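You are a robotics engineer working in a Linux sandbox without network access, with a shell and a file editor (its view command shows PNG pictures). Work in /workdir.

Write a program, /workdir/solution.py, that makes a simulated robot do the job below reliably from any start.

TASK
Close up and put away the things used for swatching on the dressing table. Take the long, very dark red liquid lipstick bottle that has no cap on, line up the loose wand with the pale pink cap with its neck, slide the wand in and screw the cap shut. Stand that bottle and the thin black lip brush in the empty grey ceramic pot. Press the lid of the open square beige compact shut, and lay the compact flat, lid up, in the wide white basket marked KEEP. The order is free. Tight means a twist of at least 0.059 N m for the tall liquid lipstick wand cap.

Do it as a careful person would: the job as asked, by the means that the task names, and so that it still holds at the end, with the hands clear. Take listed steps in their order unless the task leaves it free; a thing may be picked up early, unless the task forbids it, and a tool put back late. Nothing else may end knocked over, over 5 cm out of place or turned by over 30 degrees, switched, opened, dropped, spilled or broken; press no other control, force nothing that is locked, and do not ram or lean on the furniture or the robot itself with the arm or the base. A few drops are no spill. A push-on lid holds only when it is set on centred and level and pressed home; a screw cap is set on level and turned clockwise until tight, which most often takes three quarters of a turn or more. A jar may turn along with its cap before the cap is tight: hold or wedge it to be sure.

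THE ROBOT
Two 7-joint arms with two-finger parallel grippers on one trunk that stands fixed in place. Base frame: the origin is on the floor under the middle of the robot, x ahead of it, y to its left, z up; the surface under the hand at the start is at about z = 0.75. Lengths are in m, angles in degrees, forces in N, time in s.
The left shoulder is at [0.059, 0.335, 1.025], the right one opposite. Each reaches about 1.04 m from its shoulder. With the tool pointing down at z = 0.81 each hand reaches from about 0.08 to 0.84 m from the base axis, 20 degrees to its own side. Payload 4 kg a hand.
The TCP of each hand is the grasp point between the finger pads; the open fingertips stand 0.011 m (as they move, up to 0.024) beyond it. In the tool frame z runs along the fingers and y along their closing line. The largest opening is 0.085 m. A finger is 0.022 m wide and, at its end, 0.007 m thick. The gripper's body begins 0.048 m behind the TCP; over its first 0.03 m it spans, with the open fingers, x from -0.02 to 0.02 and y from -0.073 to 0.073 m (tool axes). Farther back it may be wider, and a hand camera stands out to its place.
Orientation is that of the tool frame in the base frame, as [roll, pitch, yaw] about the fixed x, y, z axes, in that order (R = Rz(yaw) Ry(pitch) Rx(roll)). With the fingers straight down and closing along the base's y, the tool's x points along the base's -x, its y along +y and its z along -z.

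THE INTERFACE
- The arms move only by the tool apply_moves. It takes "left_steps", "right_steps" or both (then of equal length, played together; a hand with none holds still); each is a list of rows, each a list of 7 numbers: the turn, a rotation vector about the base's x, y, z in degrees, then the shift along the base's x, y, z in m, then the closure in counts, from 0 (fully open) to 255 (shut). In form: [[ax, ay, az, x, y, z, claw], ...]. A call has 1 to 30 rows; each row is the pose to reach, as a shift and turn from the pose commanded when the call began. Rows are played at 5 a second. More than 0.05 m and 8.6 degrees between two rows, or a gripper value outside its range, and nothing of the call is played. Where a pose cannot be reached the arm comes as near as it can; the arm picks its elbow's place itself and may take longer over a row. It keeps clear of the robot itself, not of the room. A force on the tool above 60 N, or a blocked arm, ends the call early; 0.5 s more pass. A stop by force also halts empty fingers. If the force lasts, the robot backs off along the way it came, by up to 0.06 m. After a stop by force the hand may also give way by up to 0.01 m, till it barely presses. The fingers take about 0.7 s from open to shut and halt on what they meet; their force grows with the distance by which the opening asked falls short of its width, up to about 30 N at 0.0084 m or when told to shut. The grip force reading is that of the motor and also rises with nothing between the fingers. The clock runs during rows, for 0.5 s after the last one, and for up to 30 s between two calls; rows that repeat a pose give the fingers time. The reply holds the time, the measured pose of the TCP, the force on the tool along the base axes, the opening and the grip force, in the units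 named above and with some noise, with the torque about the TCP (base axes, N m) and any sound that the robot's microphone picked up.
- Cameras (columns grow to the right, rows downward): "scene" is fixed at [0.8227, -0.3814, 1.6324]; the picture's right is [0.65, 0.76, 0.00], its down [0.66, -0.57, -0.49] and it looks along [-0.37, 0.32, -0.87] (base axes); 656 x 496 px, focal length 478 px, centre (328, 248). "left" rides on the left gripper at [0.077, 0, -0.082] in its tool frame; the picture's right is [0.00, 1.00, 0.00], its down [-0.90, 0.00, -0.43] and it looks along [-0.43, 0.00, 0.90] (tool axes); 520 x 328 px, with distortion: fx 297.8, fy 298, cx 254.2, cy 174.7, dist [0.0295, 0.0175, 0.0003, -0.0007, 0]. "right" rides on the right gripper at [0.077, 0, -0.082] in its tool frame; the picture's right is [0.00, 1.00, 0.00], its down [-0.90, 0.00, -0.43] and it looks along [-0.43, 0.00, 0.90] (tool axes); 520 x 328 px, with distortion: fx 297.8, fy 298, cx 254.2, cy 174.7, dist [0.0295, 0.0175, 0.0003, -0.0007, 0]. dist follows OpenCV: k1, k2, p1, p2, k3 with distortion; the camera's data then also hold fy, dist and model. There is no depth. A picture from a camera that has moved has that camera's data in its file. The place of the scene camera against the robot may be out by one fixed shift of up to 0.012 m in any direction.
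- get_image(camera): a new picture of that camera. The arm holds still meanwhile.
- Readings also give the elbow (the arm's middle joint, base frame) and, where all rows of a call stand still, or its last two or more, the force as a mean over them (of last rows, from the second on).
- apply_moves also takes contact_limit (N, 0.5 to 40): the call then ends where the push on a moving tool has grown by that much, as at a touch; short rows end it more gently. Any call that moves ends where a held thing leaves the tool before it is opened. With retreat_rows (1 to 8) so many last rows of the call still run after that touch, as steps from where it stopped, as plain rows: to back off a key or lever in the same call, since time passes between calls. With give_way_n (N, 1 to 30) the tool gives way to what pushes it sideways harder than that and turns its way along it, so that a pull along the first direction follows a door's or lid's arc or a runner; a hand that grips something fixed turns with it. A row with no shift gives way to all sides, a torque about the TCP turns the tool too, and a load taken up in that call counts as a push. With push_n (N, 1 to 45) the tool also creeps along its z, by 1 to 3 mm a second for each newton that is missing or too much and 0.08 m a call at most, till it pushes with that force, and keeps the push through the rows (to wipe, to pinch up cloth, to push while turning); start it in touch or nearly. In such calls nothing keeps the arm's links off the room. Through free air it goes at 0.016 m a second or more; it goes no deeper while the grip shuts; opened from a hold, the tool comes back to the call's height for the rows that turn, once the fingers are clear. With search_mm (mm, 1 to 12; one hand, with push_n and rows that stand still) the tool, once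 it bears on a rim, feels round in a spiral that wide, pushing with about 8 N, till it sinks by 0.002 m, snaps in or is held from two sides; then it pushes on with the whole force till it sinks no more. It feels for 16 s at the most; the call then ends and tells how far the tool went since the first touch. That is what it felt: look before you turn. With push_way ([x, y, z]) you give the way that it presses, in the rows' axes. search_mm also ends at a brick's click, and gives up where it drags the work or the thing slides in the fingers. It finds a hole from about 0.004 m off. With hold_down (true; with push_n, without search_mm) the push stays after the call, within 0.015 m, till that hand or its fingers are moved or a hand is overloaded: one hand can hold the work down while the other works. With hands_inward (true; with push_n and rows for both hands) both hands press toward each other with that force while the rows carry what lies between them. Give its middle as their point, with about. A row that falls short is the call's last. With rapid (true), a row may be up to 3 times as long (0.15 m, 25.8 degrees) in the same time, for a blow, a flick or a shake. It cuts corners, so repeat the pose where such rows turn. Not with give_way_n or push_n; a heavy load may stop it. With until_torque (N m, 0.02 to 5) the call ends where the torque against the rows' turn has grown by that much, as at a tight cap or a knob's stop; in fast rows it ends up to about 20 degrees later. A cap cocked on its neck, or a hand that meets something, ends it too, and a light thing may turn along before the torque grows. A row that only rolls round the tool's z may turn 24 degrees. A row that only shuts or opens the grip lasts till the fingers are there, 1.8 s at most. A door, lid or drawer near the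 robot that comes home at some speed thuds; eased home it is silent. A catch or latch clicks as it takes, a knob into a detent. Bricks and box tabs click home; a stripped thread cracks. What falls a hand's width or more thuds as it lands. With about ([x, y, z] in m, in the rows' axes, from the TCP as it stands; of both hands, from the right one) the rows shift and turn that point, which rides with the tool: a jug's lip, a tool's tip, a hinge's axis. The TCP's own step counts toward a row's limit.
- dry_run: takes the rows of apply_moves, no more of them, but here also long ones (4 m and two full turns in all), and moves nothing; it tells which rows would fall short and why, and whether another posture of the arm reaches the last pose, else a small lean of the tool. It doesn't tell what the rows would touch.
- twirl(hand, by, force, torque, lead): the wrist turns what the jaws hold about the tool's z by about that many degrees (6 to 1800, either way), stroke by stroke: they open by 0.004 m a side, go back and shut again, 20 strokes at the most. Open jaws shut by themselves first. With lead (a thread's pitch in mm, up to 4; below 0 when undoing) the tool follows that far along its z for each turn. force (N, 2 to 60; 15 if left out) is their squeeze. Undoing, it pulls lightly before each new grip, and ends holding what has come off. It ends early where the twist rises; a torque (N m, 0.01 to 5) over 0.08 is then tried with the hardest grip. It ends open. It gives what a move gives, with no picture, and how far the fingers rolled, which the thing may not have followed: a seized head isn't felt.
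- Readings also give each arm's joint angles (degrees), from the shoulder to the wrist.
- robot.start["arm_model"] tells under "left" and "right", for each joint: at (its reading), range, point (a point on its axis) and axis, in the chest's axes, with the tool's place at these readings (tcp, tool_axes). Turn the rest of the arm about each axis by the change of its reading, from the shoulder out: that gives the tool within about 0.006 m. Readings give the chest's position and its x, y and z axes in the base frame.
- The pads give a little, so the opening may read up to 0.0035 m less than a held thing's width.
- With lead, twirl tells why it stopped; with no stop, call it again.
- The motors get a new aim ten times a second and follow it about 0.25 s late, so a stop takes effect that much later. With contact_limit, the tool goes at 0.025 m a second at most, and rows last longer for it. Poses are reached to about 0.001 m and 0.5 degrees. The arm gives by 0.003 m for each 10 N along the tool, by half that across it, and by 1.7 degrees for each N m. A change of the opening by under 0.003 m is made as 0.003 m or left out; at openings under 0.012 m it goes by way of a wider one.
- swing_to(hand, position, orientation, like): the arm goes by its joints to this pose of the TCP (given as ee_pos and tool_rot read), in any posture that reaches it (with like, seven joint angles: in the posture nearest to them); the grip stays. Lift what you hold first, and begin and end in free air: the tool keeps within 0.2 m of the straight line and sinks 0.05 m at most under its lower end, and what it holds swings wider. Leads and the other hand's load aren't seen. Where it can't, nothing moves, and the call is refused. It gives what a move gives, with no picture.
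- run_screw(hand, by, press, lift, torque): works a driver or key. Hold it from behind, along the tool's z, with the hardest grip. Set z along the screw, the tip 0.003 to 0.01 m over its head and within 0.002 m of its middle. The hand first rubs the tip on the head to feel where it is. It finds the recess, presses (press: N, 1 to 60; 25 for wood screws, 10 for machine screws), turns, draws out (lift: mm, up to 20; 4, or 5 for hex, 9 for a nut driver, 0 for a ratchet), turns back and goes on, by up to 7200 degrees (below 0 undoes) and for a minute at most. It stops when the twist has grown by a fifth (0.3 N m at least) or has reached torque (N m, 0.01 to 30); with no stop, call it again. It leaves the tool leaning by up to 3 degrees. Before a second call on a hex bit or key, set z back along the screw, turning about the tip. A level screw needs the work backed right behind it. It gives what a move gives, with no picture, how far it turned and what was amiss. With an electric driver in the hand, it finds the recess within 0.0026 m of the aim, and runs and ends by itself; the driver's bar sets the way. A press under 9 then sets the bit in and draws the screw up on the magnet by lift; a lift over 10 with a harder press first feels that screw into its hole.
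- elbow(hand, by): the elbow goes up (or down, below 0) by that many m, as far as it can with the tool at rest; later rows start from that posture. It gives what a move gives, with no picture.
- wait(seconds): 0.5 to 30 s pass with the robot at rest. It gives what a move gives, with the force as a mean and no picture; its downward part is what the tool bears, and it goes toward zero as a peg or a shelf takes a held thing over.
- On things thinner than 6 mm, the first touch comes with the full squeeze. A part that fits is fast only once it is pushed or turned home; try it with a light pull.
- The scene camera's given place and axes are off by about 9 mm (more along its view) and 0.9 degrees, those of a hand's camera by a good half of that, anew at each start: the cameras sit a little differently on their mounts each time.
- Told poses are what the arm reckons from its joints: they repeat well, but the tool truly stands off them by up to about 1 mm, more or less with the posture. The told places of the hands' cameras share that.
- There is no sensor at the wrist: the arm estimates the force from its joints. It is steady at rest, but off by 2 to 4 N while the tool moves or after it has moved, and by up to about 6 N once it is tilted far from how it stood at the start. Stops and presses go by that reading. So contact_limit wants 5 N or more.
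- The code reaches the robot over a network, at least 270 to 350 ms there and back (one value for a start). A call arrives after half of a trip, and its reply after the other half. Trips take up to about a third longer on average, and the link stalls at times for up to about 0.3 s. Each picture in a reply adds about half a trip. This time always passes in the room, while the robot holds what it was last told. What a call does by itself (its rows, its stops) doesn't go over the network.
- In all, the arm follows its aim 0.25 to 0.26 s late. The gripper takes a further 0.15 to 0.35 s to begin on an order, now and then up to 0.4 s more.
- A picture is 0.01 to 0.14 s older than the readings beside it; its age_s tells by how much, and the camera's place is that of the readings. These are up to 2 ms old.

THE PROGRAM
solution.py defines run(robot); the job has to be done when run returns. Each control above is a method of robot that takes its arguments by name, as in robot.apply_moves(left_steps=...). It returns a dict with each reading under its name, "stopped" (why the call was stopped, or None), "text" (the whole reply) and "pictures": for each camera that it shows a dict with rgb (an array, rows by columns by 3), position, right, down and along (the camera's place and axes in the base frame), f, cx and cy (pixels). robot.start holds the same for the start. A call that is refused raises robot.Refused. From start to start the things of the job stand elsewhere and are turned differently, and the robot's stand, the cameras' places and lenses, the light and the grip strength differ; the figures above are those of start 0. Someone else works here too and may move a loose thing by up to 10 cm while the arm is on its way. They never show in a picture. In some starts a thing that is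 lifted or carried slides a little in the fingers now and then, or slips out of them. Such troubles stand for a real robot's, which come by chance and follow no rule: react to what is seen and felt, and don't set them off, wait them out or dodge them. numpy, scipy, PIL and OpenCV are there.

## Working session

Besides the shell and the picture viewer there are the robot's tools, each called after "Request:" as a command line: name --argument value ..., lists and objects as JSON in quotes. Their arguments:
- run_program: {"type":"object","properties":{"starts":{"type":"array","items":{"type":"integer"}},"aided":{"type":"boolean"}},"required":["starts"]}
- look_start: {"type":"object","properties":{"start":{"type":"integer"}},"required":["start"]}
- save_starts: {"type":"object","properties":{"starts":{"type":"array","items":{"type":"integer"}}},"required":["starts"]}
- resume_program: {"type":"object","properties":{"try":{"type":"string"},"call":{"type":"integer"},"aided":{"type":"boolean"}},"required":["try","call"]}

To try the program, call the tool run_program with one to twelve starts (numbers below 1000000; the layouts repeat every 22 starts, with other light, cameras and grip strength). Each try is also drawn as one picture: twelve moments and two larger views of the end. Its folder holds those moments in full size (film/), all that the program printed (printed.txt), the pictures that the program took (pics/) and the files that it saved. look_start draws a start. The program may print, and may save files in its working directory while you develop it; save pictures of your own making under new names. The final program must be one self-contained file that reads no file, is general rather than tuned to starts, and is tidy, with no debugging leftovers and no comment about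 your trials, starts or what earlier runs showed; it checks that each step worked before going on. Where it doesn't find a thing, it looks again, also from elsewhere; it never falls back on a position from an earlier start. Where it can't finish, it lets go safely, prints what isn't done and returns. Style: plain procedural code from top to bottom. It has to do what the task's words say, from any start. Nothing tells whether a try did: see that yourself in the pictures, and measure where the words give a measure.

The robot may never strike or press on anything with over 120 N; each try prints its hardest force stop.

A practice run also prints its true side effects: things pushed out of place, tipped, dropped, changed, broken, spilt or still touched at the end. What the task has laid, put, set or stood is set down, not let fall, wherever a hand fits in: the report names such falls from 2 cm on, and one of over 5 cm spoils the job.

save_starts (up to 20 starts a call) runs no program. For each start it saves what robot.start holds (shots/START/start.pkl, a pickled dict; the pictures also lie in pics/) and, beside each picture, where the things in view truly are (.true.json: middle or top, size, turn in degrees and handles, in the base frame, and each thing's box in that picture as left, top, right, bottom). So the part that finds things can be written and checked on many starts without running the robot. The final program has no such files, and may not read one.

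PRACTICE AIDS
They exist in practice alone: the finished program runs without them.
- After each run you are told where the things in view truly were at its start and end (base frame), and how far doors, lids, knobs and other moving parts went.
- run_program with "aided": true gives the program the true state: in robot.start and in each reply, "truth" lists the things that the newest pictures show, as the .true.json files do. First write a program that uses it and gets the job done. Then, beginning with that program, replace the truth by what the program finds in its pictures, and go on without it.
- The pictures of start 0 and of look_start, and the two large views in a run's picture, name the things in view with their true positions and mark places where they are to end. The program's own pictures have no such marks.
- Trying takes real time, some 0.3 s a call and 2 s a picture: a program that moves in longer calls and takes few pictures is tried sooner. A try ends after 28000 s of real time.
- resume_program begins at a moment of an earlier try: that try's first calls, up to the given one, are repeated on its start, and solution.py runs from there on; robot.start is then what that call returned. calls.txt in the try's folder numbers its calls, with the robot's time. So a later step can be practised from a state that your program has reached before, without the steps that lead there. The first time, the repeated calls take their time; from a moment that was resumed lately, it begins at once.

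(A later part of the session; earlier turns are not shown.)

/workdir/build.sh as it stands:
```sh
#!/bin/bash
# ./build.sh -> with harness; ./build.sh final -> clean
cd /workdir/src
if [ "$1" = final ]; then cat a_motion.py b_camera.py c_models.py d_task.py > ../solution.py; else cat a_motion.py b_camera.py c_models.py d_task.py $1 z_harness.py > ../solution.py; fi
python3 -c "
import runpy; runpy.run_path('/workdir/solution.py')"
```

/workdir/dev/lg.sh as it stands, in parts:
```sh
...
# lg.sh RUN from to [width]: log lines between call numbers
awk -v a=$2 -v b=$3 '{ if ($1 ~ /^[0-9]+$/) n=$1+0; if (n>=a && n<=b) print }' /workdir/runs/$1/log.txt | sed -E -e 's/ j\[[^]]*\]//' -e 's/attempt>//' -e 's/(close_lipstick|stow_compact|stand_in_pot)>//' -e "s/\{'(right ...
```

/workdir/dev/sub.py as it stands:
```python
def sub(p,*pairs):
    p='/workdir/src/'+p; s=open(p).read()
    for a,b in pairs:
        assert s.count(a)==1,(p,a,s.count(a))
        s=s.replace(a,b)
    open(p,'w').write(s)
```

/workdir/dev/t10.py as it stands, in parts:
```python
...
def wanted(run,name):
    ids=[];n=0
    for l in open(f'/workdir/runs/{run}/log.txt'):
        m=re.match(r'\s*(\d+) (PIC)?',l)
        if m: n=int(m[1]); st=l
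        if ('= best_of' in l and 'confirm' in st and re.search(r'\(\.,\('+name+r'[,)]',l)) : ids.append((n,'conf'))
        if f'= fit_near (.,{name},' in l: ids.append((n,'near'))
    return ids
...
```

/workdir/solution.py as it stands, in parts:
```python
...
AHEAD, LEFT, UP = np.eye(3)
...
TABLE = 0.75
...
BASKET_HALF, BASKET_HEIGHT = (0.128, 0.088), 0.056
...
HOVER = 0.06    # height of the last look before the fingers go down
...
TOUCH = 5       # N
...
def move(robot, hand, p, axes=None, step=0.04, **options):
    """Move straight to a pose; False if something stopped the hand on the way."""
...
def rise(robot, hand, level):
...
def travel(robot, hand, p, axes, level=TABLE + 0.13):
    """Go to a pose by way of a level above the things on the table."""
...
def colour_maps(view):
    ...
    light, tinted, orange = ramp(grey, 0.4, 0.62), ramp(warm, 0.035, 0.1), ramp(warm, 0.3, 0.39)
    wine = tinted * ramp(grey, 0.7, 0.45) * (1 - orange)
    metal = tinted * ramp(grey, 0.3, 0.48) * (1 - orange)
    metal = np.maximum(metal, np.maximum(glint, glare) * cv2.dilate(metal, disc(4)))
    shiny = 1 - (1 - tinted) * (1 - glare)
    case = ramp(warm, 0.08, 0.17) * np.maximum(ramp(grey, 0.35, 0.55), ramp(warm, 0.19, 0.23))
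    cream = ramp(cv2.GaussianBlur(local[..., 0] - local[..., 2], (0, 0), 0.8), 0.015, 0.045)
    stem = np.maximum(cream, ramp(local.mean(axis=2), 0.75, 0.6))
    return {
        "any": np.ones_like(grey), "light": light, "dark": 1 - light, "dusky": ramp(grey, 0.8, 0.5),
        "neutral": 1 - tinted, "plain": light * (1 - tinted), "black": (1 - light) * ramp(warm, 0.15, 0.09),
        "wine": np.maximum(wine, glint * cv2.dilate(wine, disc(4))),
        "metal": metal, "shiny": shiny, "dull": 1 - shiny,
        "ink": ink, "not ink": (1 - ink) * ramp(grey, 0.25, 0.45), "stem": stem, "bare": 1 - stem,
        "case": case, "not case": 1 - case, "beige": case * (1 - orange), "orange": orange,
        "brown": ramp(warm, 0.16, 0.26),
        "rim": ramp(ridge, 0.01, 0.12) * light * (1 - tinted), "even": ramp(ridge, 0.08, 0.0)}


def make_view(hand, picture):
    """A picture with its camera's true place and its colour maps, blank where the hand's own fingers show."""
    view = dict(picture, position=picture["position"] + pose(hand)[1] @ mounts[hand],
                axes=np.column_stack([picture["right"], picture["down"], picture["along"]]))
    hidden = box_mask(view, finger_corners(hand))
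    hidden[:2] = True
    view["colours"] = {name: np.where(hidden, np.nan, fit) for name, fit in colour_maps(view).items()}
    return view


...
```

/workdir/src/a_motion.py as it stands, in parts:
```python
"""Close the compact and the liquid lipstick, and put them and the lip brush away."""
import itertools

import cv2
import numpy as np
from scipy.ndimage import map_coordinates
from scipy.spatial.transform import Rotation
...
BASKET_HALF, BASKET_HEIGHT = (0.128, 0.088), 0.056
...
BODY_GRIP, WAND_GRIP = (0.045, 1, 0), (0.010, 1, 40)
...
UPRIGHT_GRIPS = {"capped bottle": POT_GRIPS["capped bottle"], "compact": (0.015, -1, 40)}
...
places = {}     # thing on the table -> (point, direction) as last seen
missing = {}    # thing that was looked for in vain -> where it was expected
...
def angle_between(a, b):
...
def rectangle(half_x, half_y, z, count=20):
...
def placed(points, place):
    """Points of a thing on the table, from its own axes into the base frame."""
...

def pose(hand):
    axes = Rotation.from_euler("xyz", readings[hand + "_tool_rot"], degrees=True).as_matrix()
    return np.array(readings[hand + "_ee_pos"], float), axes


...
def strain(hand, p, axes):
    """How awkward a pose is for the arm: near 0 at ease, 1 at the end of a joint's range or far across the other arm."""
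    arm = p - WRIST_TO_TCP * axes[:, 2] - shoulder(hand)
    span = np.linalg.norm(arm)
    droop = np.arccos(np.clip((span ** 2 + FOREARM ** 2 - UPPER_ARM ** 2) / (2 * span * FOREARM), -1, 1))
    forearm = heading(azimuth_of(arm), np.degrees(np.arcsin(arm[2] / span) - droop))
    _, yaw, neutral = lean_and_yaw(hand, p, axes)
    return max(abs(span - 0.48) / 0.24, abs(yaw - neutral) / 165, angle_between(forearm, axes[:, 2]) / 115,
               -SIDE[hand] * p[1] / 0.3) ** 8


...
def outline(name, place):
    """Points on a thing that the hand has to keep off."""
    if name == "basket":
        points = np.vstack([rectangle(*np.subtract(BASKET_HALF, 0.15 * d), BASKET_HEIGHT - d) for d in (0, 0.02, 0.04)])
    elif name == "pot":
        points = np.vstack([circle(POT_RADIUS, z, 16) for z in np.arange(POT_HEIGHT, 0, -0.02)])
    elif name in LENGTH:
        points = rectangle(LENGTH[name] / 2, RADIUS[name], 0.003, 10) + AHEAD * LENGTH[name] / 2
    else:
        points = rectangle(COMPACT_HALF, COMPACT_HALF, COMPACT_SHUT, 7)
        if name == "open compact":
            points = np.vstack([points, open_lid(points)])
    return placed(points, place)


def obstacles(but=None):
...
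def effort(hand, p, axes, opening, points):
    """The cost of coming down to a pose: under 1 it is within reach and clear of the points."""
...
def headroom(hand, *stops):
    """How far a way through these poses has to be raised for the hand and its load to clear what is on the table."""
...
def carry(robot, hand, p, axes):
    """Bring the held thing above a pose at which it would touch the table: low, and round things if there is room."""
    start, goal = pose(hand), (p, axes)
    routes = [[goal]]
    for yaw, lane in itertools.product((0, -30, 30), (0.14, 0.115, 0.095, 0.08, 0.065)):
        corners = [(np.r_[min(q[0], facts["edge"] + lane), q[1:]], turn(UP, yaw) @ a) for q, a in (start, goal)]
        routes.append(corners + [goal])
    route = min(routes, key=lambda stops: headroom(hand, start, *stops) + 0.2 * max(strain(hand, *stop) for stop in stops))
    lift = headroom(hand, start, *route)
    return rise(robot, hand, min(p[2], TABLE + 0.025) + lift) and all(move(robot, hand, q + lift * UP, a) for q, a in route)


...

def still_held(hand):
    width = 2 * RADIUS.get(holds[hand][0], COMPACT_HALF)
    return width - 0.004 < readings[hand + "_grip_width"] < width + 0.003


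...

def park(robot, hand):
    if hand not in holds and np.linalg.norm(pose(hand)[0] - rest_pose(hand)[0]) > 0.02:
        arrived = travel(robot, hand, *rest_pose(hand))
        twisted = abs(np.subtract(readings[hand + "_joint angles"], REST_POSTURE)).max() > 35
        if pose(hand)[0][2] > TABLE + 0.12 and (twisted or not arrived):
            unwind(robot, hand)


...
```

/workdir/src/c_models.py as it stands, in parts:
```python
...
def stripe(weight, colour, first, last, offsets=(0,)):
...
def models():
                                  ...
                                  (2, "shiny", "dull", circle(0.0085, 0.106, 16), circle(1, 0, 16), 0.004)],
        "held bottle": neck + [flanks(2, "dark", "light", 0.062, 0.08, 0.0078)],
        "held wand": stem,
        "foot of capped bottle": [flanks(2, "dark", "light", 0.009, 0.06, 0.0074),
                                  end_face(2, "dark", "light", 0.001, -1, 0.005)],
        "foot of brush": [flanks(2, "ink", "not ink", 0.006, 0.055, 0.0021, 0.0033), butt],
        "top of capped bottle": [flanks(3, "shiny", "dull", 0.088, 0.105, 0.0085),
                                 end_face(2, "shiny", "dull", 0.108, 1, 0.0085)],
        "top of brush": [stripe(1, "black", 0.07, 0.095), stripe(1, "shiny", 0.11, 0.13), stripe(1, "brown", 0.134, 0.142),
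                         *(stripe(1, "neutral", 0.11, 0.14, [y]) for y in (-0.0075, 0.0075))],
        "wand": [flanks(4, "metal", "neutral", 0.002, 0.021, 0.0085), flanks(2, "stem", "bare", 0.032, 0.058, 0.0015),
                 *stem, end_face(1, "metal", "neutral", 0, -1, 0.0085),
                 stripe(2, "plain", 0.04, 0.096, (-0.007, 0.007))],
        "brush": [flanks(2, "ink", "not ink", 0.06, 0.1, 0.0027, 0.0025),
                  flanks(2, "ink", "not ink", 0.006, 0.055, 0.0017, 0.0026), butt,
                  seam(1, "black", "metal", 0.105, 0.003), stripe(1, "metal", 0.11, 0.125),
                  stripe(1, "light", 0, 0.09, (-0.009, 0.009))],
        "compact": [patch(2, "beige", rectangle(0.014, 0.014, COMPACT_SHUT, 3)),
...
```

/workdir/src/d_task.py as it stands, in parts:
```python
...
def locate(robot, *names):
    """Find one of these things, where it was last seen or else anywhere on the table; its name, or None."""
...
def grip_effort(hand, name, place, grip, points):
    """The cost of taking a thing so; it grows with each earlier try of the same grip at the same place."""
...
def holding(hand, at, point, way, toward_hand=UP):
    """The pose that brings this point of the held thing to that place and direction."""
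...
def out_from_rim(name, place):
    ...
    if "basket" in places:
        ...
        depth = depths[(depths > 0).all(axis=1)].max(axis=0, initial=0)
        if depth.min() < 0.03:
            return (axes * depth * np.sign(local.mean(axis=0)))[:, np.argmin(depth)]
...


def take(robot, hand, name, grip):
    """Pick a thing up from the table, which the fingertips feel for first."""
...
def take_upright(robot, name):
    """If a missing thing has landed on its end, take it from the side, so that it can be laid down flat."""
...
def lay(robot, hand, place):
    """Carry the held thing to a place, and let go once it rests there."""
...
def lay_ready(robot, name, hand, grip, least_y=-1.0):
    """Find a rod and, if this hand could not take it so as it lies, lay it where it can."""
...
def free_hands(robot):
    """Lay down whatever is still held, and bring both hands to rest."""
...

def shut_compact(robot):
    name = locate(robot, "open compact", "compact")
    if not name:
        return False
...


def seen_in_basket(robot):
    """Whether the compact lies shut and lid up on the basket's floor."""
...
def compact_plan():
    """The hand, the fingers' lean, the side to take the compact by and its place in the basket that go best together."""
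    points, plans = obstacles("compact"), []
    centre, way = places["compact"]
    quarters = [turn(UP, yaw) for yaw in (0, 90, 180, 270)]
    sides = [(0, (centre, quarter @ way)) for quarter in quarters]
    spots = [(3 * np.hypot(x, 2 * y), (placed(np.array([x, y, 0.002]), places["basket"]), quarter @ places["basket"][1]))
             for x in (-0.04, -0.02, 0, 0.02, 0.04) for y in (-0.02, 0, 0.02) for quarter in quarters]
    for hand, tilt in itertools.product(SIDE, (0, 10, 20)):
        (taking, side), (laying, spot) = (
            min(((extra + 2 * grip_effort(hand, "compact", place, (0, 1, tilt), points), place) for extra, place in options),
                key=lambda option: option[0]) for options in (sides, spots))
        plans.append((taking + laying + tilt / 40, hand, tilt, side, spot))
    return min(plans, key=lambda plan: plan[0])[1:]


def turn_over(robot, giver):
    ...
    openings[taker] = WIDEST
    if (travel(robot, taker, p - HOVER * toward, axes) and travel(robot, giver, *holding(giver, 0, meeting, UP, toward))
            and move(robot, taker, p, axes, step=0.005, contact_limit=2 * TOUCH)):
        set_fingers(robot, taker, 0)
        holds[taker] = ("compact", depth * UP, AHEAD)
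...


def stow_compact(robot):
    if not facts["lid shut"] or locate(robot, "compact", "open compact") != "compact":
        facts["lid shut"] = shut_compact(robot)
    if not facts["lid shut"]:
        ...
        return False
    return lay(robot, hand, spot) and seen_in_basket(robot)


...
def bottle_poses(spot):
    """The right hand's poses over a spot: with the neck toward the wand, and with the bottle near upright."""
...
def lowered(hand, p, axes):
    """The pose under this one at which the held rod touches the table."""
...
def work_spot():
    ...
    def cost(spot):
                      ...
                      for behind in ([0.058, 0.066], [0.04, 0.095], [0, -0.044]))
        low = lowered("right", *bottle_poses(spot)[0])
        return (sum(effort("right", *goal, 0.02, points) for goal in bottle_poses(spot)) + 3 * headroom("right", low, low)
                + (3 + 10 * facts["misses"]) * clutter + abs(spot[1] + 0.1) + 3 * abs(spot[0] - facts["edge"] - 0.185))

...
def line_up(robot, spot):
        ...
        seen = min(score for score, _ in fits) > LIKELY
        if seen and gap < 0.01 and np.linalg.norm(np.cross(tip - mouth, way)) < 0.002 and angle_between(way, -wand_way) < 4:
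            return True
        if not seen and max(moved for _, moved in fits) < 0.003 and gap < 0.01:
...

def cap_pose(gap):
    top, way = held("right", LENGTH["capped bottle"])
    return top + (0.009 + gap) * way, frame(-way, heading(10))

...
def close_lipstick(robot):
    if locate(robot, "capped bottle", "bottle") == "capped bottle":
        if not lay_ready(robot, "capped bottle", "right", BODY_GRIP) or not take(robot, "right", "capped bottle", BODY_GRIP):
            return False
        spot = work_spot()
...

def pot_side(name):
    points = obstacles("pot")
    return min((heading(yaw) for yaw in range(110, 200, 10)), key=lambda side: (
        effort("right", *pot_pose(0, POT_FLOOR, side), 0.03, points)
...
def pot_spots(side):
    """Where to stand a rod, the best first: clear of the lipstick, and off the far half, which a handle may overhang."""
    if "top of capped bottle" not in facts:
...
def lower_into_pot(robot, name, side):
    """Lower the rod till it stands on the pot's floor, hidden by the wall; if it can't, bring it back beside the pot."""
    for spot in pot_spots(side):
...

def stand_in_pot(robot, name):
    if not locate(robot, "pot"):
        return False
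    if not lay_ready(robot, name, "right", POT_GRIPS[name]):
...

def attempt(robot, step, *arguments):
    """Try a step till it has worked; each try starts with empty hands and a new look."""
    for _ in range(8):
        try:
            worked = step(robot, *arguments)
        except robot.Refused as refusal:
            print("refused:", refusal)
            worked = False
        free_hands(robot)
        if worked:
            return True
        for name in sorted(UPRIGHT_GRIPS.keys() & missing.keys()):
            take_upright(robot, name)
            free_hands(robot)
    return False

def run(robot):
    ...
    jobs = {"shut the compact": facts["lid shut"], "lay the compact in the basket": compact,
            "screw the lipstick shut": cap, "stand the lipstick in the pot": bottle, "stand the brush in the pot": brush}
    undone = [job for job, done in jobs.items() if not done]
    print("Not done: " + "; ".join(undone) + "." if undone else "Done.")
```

```bash
cd /workdir; grep -H "INJ.*lower_into_pot" runs/02[25]*/log.txt | sed -E 's/ j\[[^]]*\]//; s/F\[[^]]*\]//; s/\{.*\}//; s/runs\///; s/attempt>stand_in_pot>//; s/  +/ /g' | cut -c1-190; echo natural; grep -H "left the tool" runs/0[12]*/log.txt | sed -E 's/ j\[[^]]*\]//; s/F\[[^]]*\]//; s/\{.*\}//; s/runs\///; s/attempt>//; s/  +/ /g; s/\/log.txt//; s/STOP:stopped in row ([0-9]+).*tool;/r\1/; s/ wand\(.*//' | cut -c1-150
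```

```text
022_start142/log.txt:294 t680 r lower_into_pot p[0.6564,-0.2472,0.9578] w0.0/32.2 STOP:INJ capped bottle lower_into_pot bot((0.634,-0.266,0.796),49.0,0) wand((0.634,-0.266,0.809),-142.0,0)
022_start144/log.txt:328 t723 r lower_into_pot p[0.6868,-0.1108,0.9573] w0.0/28.4 STOP:INJ capped bottle lower_into_pot bot((0.871,-0.119,0.758),69.0,90) wand((0.859,-0.114,0.758),69.0,90)
022_start145/log.txt:363 t768 r lower_into_pot>feel p[0.5926,-0.2442,0.9251] w0.0/27.9 STOP:INJ brush lower_into_pot brush((0.614,-0.244,0.828),75.0,6)
022_start148/log.txt:322 t653 r lower_into_pot p[0.5987,-0.2656,0.985] w0.0/36.0 STOP:INJ brush lower_into_pot brush((0.626,-0.27,0.817),155.0,33)
022_start149/log.txt:795 t1501 r lower_into_pot p[0.6194,-0.2002,0.9843] w0.0/30.4 STOP:INJ brush lower_into_pot brush((0.657,-0.207,0.817),101.0,33)
022_start151/log.txt:377 t830 r lower_into_pot>feel p[0.6823,-0.1629,0.9445] w0.0/21.1 STOP:INJ brush lower_into_pot brush((0.695,-0.156,0.817),96.0,32)
025_start167/log.txt:360 t756 r lower_into_pot>feel p[0.5987,-0.2241,0.8933] w0.0/29.5 STOP:INJ capped bottle lower_into_pot bot((0.617,-0.229,0.8),6.0,0) wand((0.617,-0.229,0.813),-98.0,0)
025_start174/log.txt:417 t938 r lower_into_pot>feel p[0.5831,-0.1824,0.9496] w0.0/24.9 STOP:INJ brush lower_into_pot brush((0.594,-0.174,0.818),83.0,31)
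025_start175/log.txt:426 t906 r lower_into_pot>feel p[0.7654,-0.1265,0.9319] w0.0/19.0 STOP:INJ capped bottle lower_into_pot bot((0.782,-0.133,0.8),122.0,0) wand((0.782,-0.133,0.813),35.0,0)
natural
011_start0: 75 t122 r move>_take p[0.4661,-0.1643,0.7947] w0.0/24.3 STOP:stopped in row 12 (right hand): the held thing left the tool brush((0.453,-0.
013_start0: 38 t86 l stow_compact>take>set_fingers p[0.5551,0.0091,0.7738] w0.0/23.5 r1 
014_start0:128 t312 r close_lipstick>lay_aside>lay>travel p[0.4942,-0.1035,0.7922] w0.0/23.7 STOP:stopped in row 16 (right hand): the held thing left 
015_start14:353 t839 r stand_in_pot>travel p[0.6178,-0.316,0.9543] w0.0/32.4 STOP:stopped in row 17 (right hand): the held thing left the tool brush((
015_start18: 39 t95 l stow_compact>lay>travel>rise p[0.6526,-0.1261,0.8596] w0.0/15.3 r5 cmp((0.651,-0.129,0.754),105.0,0)
015_start18: 96 t195 r close_lipstick>travel p[0.4875,0.1463,0.7933] w0.0/16.9 r1 bot((0.485,0.146,0.759),-90.0,90)
015_start2: 92 t178 l close_lipstick>travel p[0.4755,0.1554,0.8198] w0.0/36.0 r5
015_start2:395 t967 r stand_in_pot>travel>rise p[0.4913,-0.0755,0.8128] w0.0/34.6 r2 bot((0.542,-0.105,0.758),-121.0,90)
016_start14: 83 t175 r close_lipstick>travel p[0.4854,-0.0524,0.8068] w0.0/33.1 r9 bot((0.48,-0.005,0.759),-109.0,90)
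016_start70:166 t392 r stand_in_pot>carry_to_pot p[0.4722,-0.0243,0.8352] w0.0/21.6 r4 bot((0.519,-0.053,0.758),-119.0,90)
016_start72: 93 t190 r close_lipstick>screw_cap p[0.5034,-0.126,0.8114] w0.0/29.2 r1 bot((0.507,-0.096,0.758),175.0,90)
016_start77: 40 t96 l stow_compact>lay>travel p[0.422,0.0363,0.8427] w0.0/1.4 r5 cmp((0.382,0.024,0.754),101.0,0)
016_start77: 57 t127 l stow_compact>lay>travel>rise p[0.3817,0.0261,0.843] w0.0073/1.8 r4 cmp((0.377,0.032,0.754),84.0,0)
016_start77:117 t245 r close_lipstick>travel p[0.4612,-0.1159,0.8136] w0.0/33.3 STOP:stopped in row 13 (right hand): the held thing left the tool bot(
016_start77:150 t314 l close_lipstick>travel p[0.3919,0.1625,0.8295] w0.0/31.3 r8
016_start77:203 t435 l close_lipstick>travel p[0.3735,0.1242,0.8338] w0.0/32.6 r8
017_start68:151 t347 r stand_in_pot>carry_to_pot p[0.4896,-0.0748,0.8031] w0.0/25.4 r2 bot((0.54,-0.103,0.758),-119.0,90)
017_start75: 40 t96 l stow_compact>take>set_fingers p[0.3435,-0.0183,0.7743] w0.0/35.8 r1 
017_start78: 40 t94 l stow_compact>lay>travel p[0.4852,-0.0377,0.8435] w0.0332/1.3 r4 cmp((0.47,-0.055,0.754),147.0,0)
017_start78:234 t536 r stand_in_pot>carry_to_pot><genexpr> p[0.5555,-0.1529,0.8829] w0.0/29.5 r9 brush((0.598,-0.174,0.753),79.0,90)
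018_start88:294 t634 r stand_in_pot>lower_into_pot>feel p[0.7292,-0.2747,0.9432] w0.0/30.4 r5 brush((0.645,-0.355,0.753),57.0,90)
018_start88:316 t670 r stand_in_pot>carry_to_pot><genexpr> p[0.5903,-0.3673,0.8025] w0.0/30.4 r1 brush((0.625,-0.387,0.753),-121.0,90)
018_start88:349 t730 r stand_in_pot>lower_into_pot>feel p[0.7297,-0.2746,0.9469] w0.0/30.7 r4 brush((0.631,-0.374,0.762),110.0,83)
018_start88:387 t809 r stand_in_pot>lower_into_pot>feel p[0.7301,-0.2747,0.9429] w0.0/30.9 r5 brush((0.686,-0.456,0.755),15.0,91)
018_start89:255 t566 r stand_in_pot>carry_to_pot><genexpr> p[0.3891,-0.2816,0.8508] w0.0/27.6 r6 brush((0.391,-0.255,0.753),2.0,90)
018_start89:274 t605 r stand_in_pot>carry_to_pot><genexpr> p[0.3929,-0.292,0.808] w0.0/26.1 r1 brush((0.391,-0.253,0.753),3.0,90)
018_start99: 94 t197 r stow_compact>lay>travel>rise p[0.4349,0.0028,0.8458] w0.046/2.0 r4 cmp((0.435,-0.002,0.754),90.0,0)
018_start99:125 t258 r stow_compact>lay>travel>rise p[0.4231,-0.0499,0.8463] w0.0571/0.1 r4 cmp((0.417,-0.045,0.754),62.0,0)
018_start99:369 t791 r stand_in_pot>carry_to_pot><genexpr> p[0.4313,-0.2472,0.8873] w0.0/26.4 r1 brush((0.405,-0.219,0.753),39.0,90)
019_start110:130 t268 r close_lipstick>screw_cap p[0.4743,-0.106,0.8106] w0.0/34.4 r9 bot((0.487,-0.094,0.758),0.0,90)
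019_start114: 95 t192 r close_lipstick>insert_wand>line_up p[0.5837,-0.0758,0.8164] w0.0169/36.7 r1
020_start118:209 t495 r stand_in_pot>carry_to_pot><genexpr> p[0.4239,-0.1843,0.8789] w0.0/22.0 STOP:stopped in row 20 (right hand): the held thing lef
020_start121: 51 t114 l stow_compact>lay>carry><genexpr> p[0.4924,0.0102,0.8444] w0.0564/1.5 r6 cmp((0.473,-0.003,0.754),105.0,0)
020_start121:112 t230 r close_lipstick>present>carry><genexpr> p[0.4418,-0.1159,0.7985] w0.0/23.0 STOP:stopped in row 15 (right hand): the held thing 
020_start121:207 t475 r stand_in_pot>carry_to_pot p[0.4185,-0.075,0.8] w0.0/21.9 r2 bot((0.467,-0.106,0.758),57.0,90)
020_start121:225 t506 r stand_in_pot>carry_to_pot><genexpr> p[0.3966,-0.1049,0.8043] w0.0/21.8 r5 bot((0.456,-0.118,0.758),72.0,90)
020_start127:215 t486 r stand_in_pot>carry_to_pot p[0.4712,-0.3326,0.7993] w0.0/34.0 r2 brush((0.489,-0.303,0.753),-28.0,90)
022_start140:305 t649 r stand_in_pot>carry_to_pot><genexpr> p[0.4179,-0.0759,0.7999] w0.0/20.2 r1 bot((0.467,-0.1,0.758),-124.0,90)
022_start141:126 t250 r close_lipstick>present>carry><genexpr> p[0.4435,-0.0217,0.7894] w0.0/18.8 STOP:stopped in row 10 (right hand): the held thing 
022_start141:256 t552 r stand_in_pot>carry_to_pot><genexpr> p[0.3873,-0.1272,0.7998] w0.0/19.0 r1 bot((0.439,-0.153,0.758),57.0,90)
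022_start141:379 t796 r stand_in_pot>carry_to_pot><genexpr> p[0.4719,-0.3207,0.842] w0.0/17.0 r6 brush((0.478,-0.293,0.753),-1.0,90)
022_start145:243 t531 r close_lipstick>lay_aside>lay>carry><genexpr> p[0.4856,-0.1264,0.8001] w0.0/28.5 r5 bot((0.483,-0.148,0.758),-179.0,90)
022_start148:153 t312 l close_lipstick>present p[0.3963,-0.0377,0.8231] w0.0/35.1 r1
025_start164:330 t732 r stand_in_pot>carry_to_pot p[0.4829,-0.213,0.8056] w0.0/19.7 r2 bot((0.512,-0.166,0.758),-30.0,90)
025_start164:459 t989 r stand_in_pot>carry_to_pot><genexpr> p[0.4577,-0.2207,0.8092] w0.0/19.4 r6 brush((0.499,-0.22,0.753),-100.0,90)
025_start166:208 t424 l close_lipstick>present>carry><genexpr> p[0.4108,0.2612,0.7979] w0.0/35.0 r6
025_start166:457 t1016 r stand_in_pot>carry_to_pot><genexpr> p[0.3657,-0.1411,0.8184] w0.0/33.3 STOP:stopped in row 10 (right hand): the held thing le
```

```bash
cd /workdir/dev; cat > p6.py <<'E'
from sub import sub
sub('d_task.py',
('''    if (travel(robot, taker, p - HOVER * toward, axes) and travel(robot, giver, *holding(giver, 0, meeting, UP, toward))
            and move(robot, taker, p, axes, step=0.005, contact_limit=2 * TOUCH)):
''','''    if (travel(robot, giver, *holding(giver, 0, meeting, UP, toward)) and travel(robot, taker, p - HOVER * toward, axes)
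            and move(robot, taker, p, axes, step=0.005, contact_limit=2 * TOUCH)):
'''),
('''    return lay(robot, hand, spot) and seen_in_basket(robot)''','''    return rise(robot, hand, TABLE + BASKET_HEIGHT + 0.035) and lay(robot, hand, spot) and seen_in_basket(robot)'''),
('depth.min() < 0.03','depth.min() < 0.024'),
('''    for _ in range(8):
        try:''','''    for _ in range(10):
        try:'''),
)
E
python3 p6.py; cd ..; ./build.sh final; awk 'length>120 {print FILENAME": "FNR": "length}' src/[abcd]_*.py; python3 - <<'E'
import re
s=open('/workdir/solution.py').read()
names=set(re.findall(r'^def (\w+)',s,re.M))|set(re.findall(r'\b[A-Z][A-Z_]{2,}\b',s))
print([n for n in names if len(re.findall(r'\b'+n+r'\b',s))<2])
cm=s[s.index('    return {\n        "any"'):s.index('def make_view')]
print([c for c in re.findall(r'"([a-z ]+)":',cm) if s.count('"'+c+'"')<2])
E
python3 -m pyflakes solution.py 2>&1 | head
```

```text
src/a_motion.py: 135: 121
src/a_motion.py: 261: 123
src/a_motion.py: 263: 124
src/c_models.py: 61: 123
src/d_task.py: 321: 121
src/d_task.py: 326: 121
src/d_task.py: 330: 125
src/d_task.py: 393: 122
src/d_task.py: 422: 124
src/d_task.py: 513: 125
src/d_task.py: 565: 121
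src/d_task.py: 585: 121
src/d_task.py: 661: 121
['MORPH_OPEN', 'run', 'TCP', 'MORPH_ELLIPSE']
[]
python3.13: No module named pyflakes
```

```bash
cd /workdir/dev; cat > p7.py <<'E'
from sub import sub
sub('a_motion.py',
('''        points = np.vstack([rectangle(*np.subtract(BASKET_HALF, 0.15 * d), BASKET_HEIGHT - d) for d in (0, 0.02, 0.04)])''' if 0 else '''    """How awkward a pose is for the arm: near 0 at ease, 1 at the end of a joint's range or far across the other arm."""''',
 '''    """How awkward a pose is: near 0 at ease, 1 at the end of a joint's range or far over on the other arm's side."""'''),
('''    route = min(routes, key=lambda stops: headroom(hand, start, *stops) + 0.2 * max(strain(hand, *stop) for stop in stops))
    lift = headroom(hand, start, *route)
    return rise(robot, hand, min(p[2], TABLE + 0.025) + lift) and all(move(robot, hand, q + lift * UP, a) for q, a in route)
''','''    route = min(routes, key=lambda stops: (
        headroom(hand, start, *stops) + 0.2 * max(strain(hand, *stop) for stop in stops)))
    lift = headroom(hand, start, *route)
    return (rise(robot, hand, min(p[2], TABLE + 0.025) + lift)
            and all(move(robot, hand, q + lift * UP, a) for q, a in route))
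'''),
('''"""Close the compact and the liquid lipstick, and put them and the lip brush away."""''',
'''"""Close the compact and the liquid lipstick, and put them and the lip brush away.

Things are found by fitting small colour models to the pictures of the hand cameras. A place is a point
and a direction; a pose is the TCP's position p and the tool's axes. Each step checks its own result and
is tried again, from a new look, if a thing has moved or slipped.
"""'''),
('''def pose(hand):
''','''def pose(hand):
    """The TCP's position and the tool's axes, as last read."""
'''),
('''def park(robot, hand):
''','''def park(robot, hand):
    """Bring an empty hand to rest, out of the other one's way."""
'''),
('''def still_held(hand):
''','''def still_held(hand):
    """Whether the fingers are as far apart as the thing that they should hold is wide."""
'''),
)
sub('c_models.py',
('''        "top of brush": [stripe(1, "black", 0.07, 0.095), stripe(1, "shiny", 0.11, 0.13), stripe(1, "brown", 0.134, 0.142),
                         *(stripe(1, "neutral", 0.11, 0.14, [y]) for y in (-0.0075, 0.0075))],
''','''        "top of brush": [stripe(1, "black", 0.07, 0.095), stripe(1, "shiny", 0.11, 0.13),
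                         stripe(1, "brown", 0.134, 0.142), stripe(1, "neutral", 0.11, 0.14, [-0.0075]),
                         stripe(1, "neutral", 0.11, 0.14, [0.0075])],
'''))
sub('d_task.py',
('''    """The hand, the fingers' lean, the side to take the compact by and its place in the basket that go best together."""''',
 '''    """The best hand, lean of the fingers, side to take the compact by, and place for it in the basket."""'''),
('''    spots = [(3 * np.hypot(x, 2 * y), (placed(np.array([x, y, 0.002]), places["basket"]), quarter @ places["basket"][1]))
''','''    spots = [(3 * np.hypot(x, 2 * y), (placed(np.array([x, y, 0.002]), basket), quarter @ basket[1]))
'''),
('''    centre, way = places["compact"]
''','''    (centre, way), basket = places["compact"], places["basket"]
'''),
('''        (taking, side), (laying, spot) = (
            min(((extra + 2 * grip_effort(hand, "compact", place, (0, 1, tilt), points), place) for extra, place in options),
                key=lambda option: option[0]) for options in (sides, spots))
''','''        (taking, side), (laying, spot) = easiest(hand, tilt, sides), easiest(hand, tilt, spots)
'''),
('''    points, plans = obstacles("compact"), []
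''','''    def easiest(hand, tilt, options):
        return min(((extra + 2 * grip_effort(hand, "compact", place, (0, 1, tilt), points), place)
                    for extra, place in options), key=lambda option: option[0])

    points, plans = obstacles("compact"), []
'''),
('''        low = lowered("right", *bottle_poses(spot)[0])
        return (sum(effort("right", *goal, 0.02, points) for goal in bottle_poses(spot)) + 3 * headroom("right", low, low)
''','''        goals = bottle_poses(spot)
        low = lowered("right", *goals[0])
        return (sum(effort("right", *goal, 0.02, points) for goal in goals) + 3 * headroom("right", low, low)
'''),
('''        if seen and gap < 0.01 and np.linalg.norm(np.cross(tip - mouth, way)) < 0.002 and angle_between(way, -wand_way) < 4:
''','''        in_line = np.linalg.norm(np.cross(tip - mouth, way)) < 0.002 and angle_between(way, -wand_way) < 4
        if seen and in_line and gap < 0.01:
'''),
('''        if not lay_ready(robot, "capped bottle", "right", BODY_GRIP) or not take(robot, "right", "capped bottle", BODY_GRIP):
''','''        if not lay_ready(robot, name, "right", BODY_GRIP) or not take(robot, "right", name, BODY_GRIP):
'''),
('''    if locate(robot, "capped bottle", "bottle") == "capped bottle":
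''','''    """Slide the wand into the bottle, unless it is in already, screw the cap tight and lay the lipstick down."""
    name = locate(robot, "capped bottle", "bottle")
    if name == "capped bottle":
'''),
('''    """Where to stand a rod, the best first: clear of the lipstick, and off the far half, which a handle may overhang."""''',
 '''    """Where to stand a rod, best first: clear of the lipstick, and off the far half, which a handle may overhang."""'''),
('''    """Lower the rod till it stands on the pot's floor, hidden by the wall; if it can't, bring it back beside the pot."""''',
 '''    """Lower the rod till it stands on the pot's floor, hidden by the wall, or else bring it back beside the pot."""'''),
('''            "screw the lipstick shut": cap, "stand the lipstick in the pot": bottle, "stand the brush in the pot": brush}
''','''            "screw the lipstick shut": cap, "stand the lipstick in the pot": bottle,
            "stand the brush in the pot": brush}
'''),
('''def shut_compact(robot):
''','''def shut_compact(robot):
    """Push the lid down along its arc, press it home and see that it stays shut."""
'''),
('''def stow_compact(robot):
''','''def stow_compact(robot):
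    """Shut the compact and lay it in the basket, lid up."""
'''),
('''def stand_in_pot(robot, name):
''','''def stand_in_pot(robot, name):
    """Take a rod near its top, turn it upright and set it down in the pot."""
'''),
('''def cap_pose(gap):
''','''def cap_pose(gap):
    """The left hand's pose in line with the cap, this far back from gripping it."""
'''),
('''def pot_side(name):
''','''def pot_side(name):
    """The side from which the right hand reaches into the pot most easily."""
'''),
('''def attempt(robot, step''','''# ---------------------------------------------------------------- the job

def attempt(robot, step'''),
('''            worked = step(robot, *arguments)
        except robot.Refused as refusal:
            print("refused:", refusal)
            worked = False
        free_hands(robot)
        if worked:
            return True
        for name in sorted(UPRIGHT_GRIPS.keys() & missing.keys()):
            take_upright(robot, name)
            free_hands(robot)
''','''            worked = step(robot, *arguments)
        except robot.Refused as refusal:
            print("A move was refused:", refusal)
            worked = False
        free_hands(robot)
        if worked:
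            return True
        for name in sorted(UPRIGHT_GRIPS.keys() & missing.keys()):
            take_upright(robot, name)
            free_hands(robot)
'''),
)
E
python3 p7.py; cd ..; ./build.sh; awk 'length>120 {print FILENAME": "FNR": "length}' src/[abcd]_*.py; cp -r src src_026
```

```text
(no output)
```

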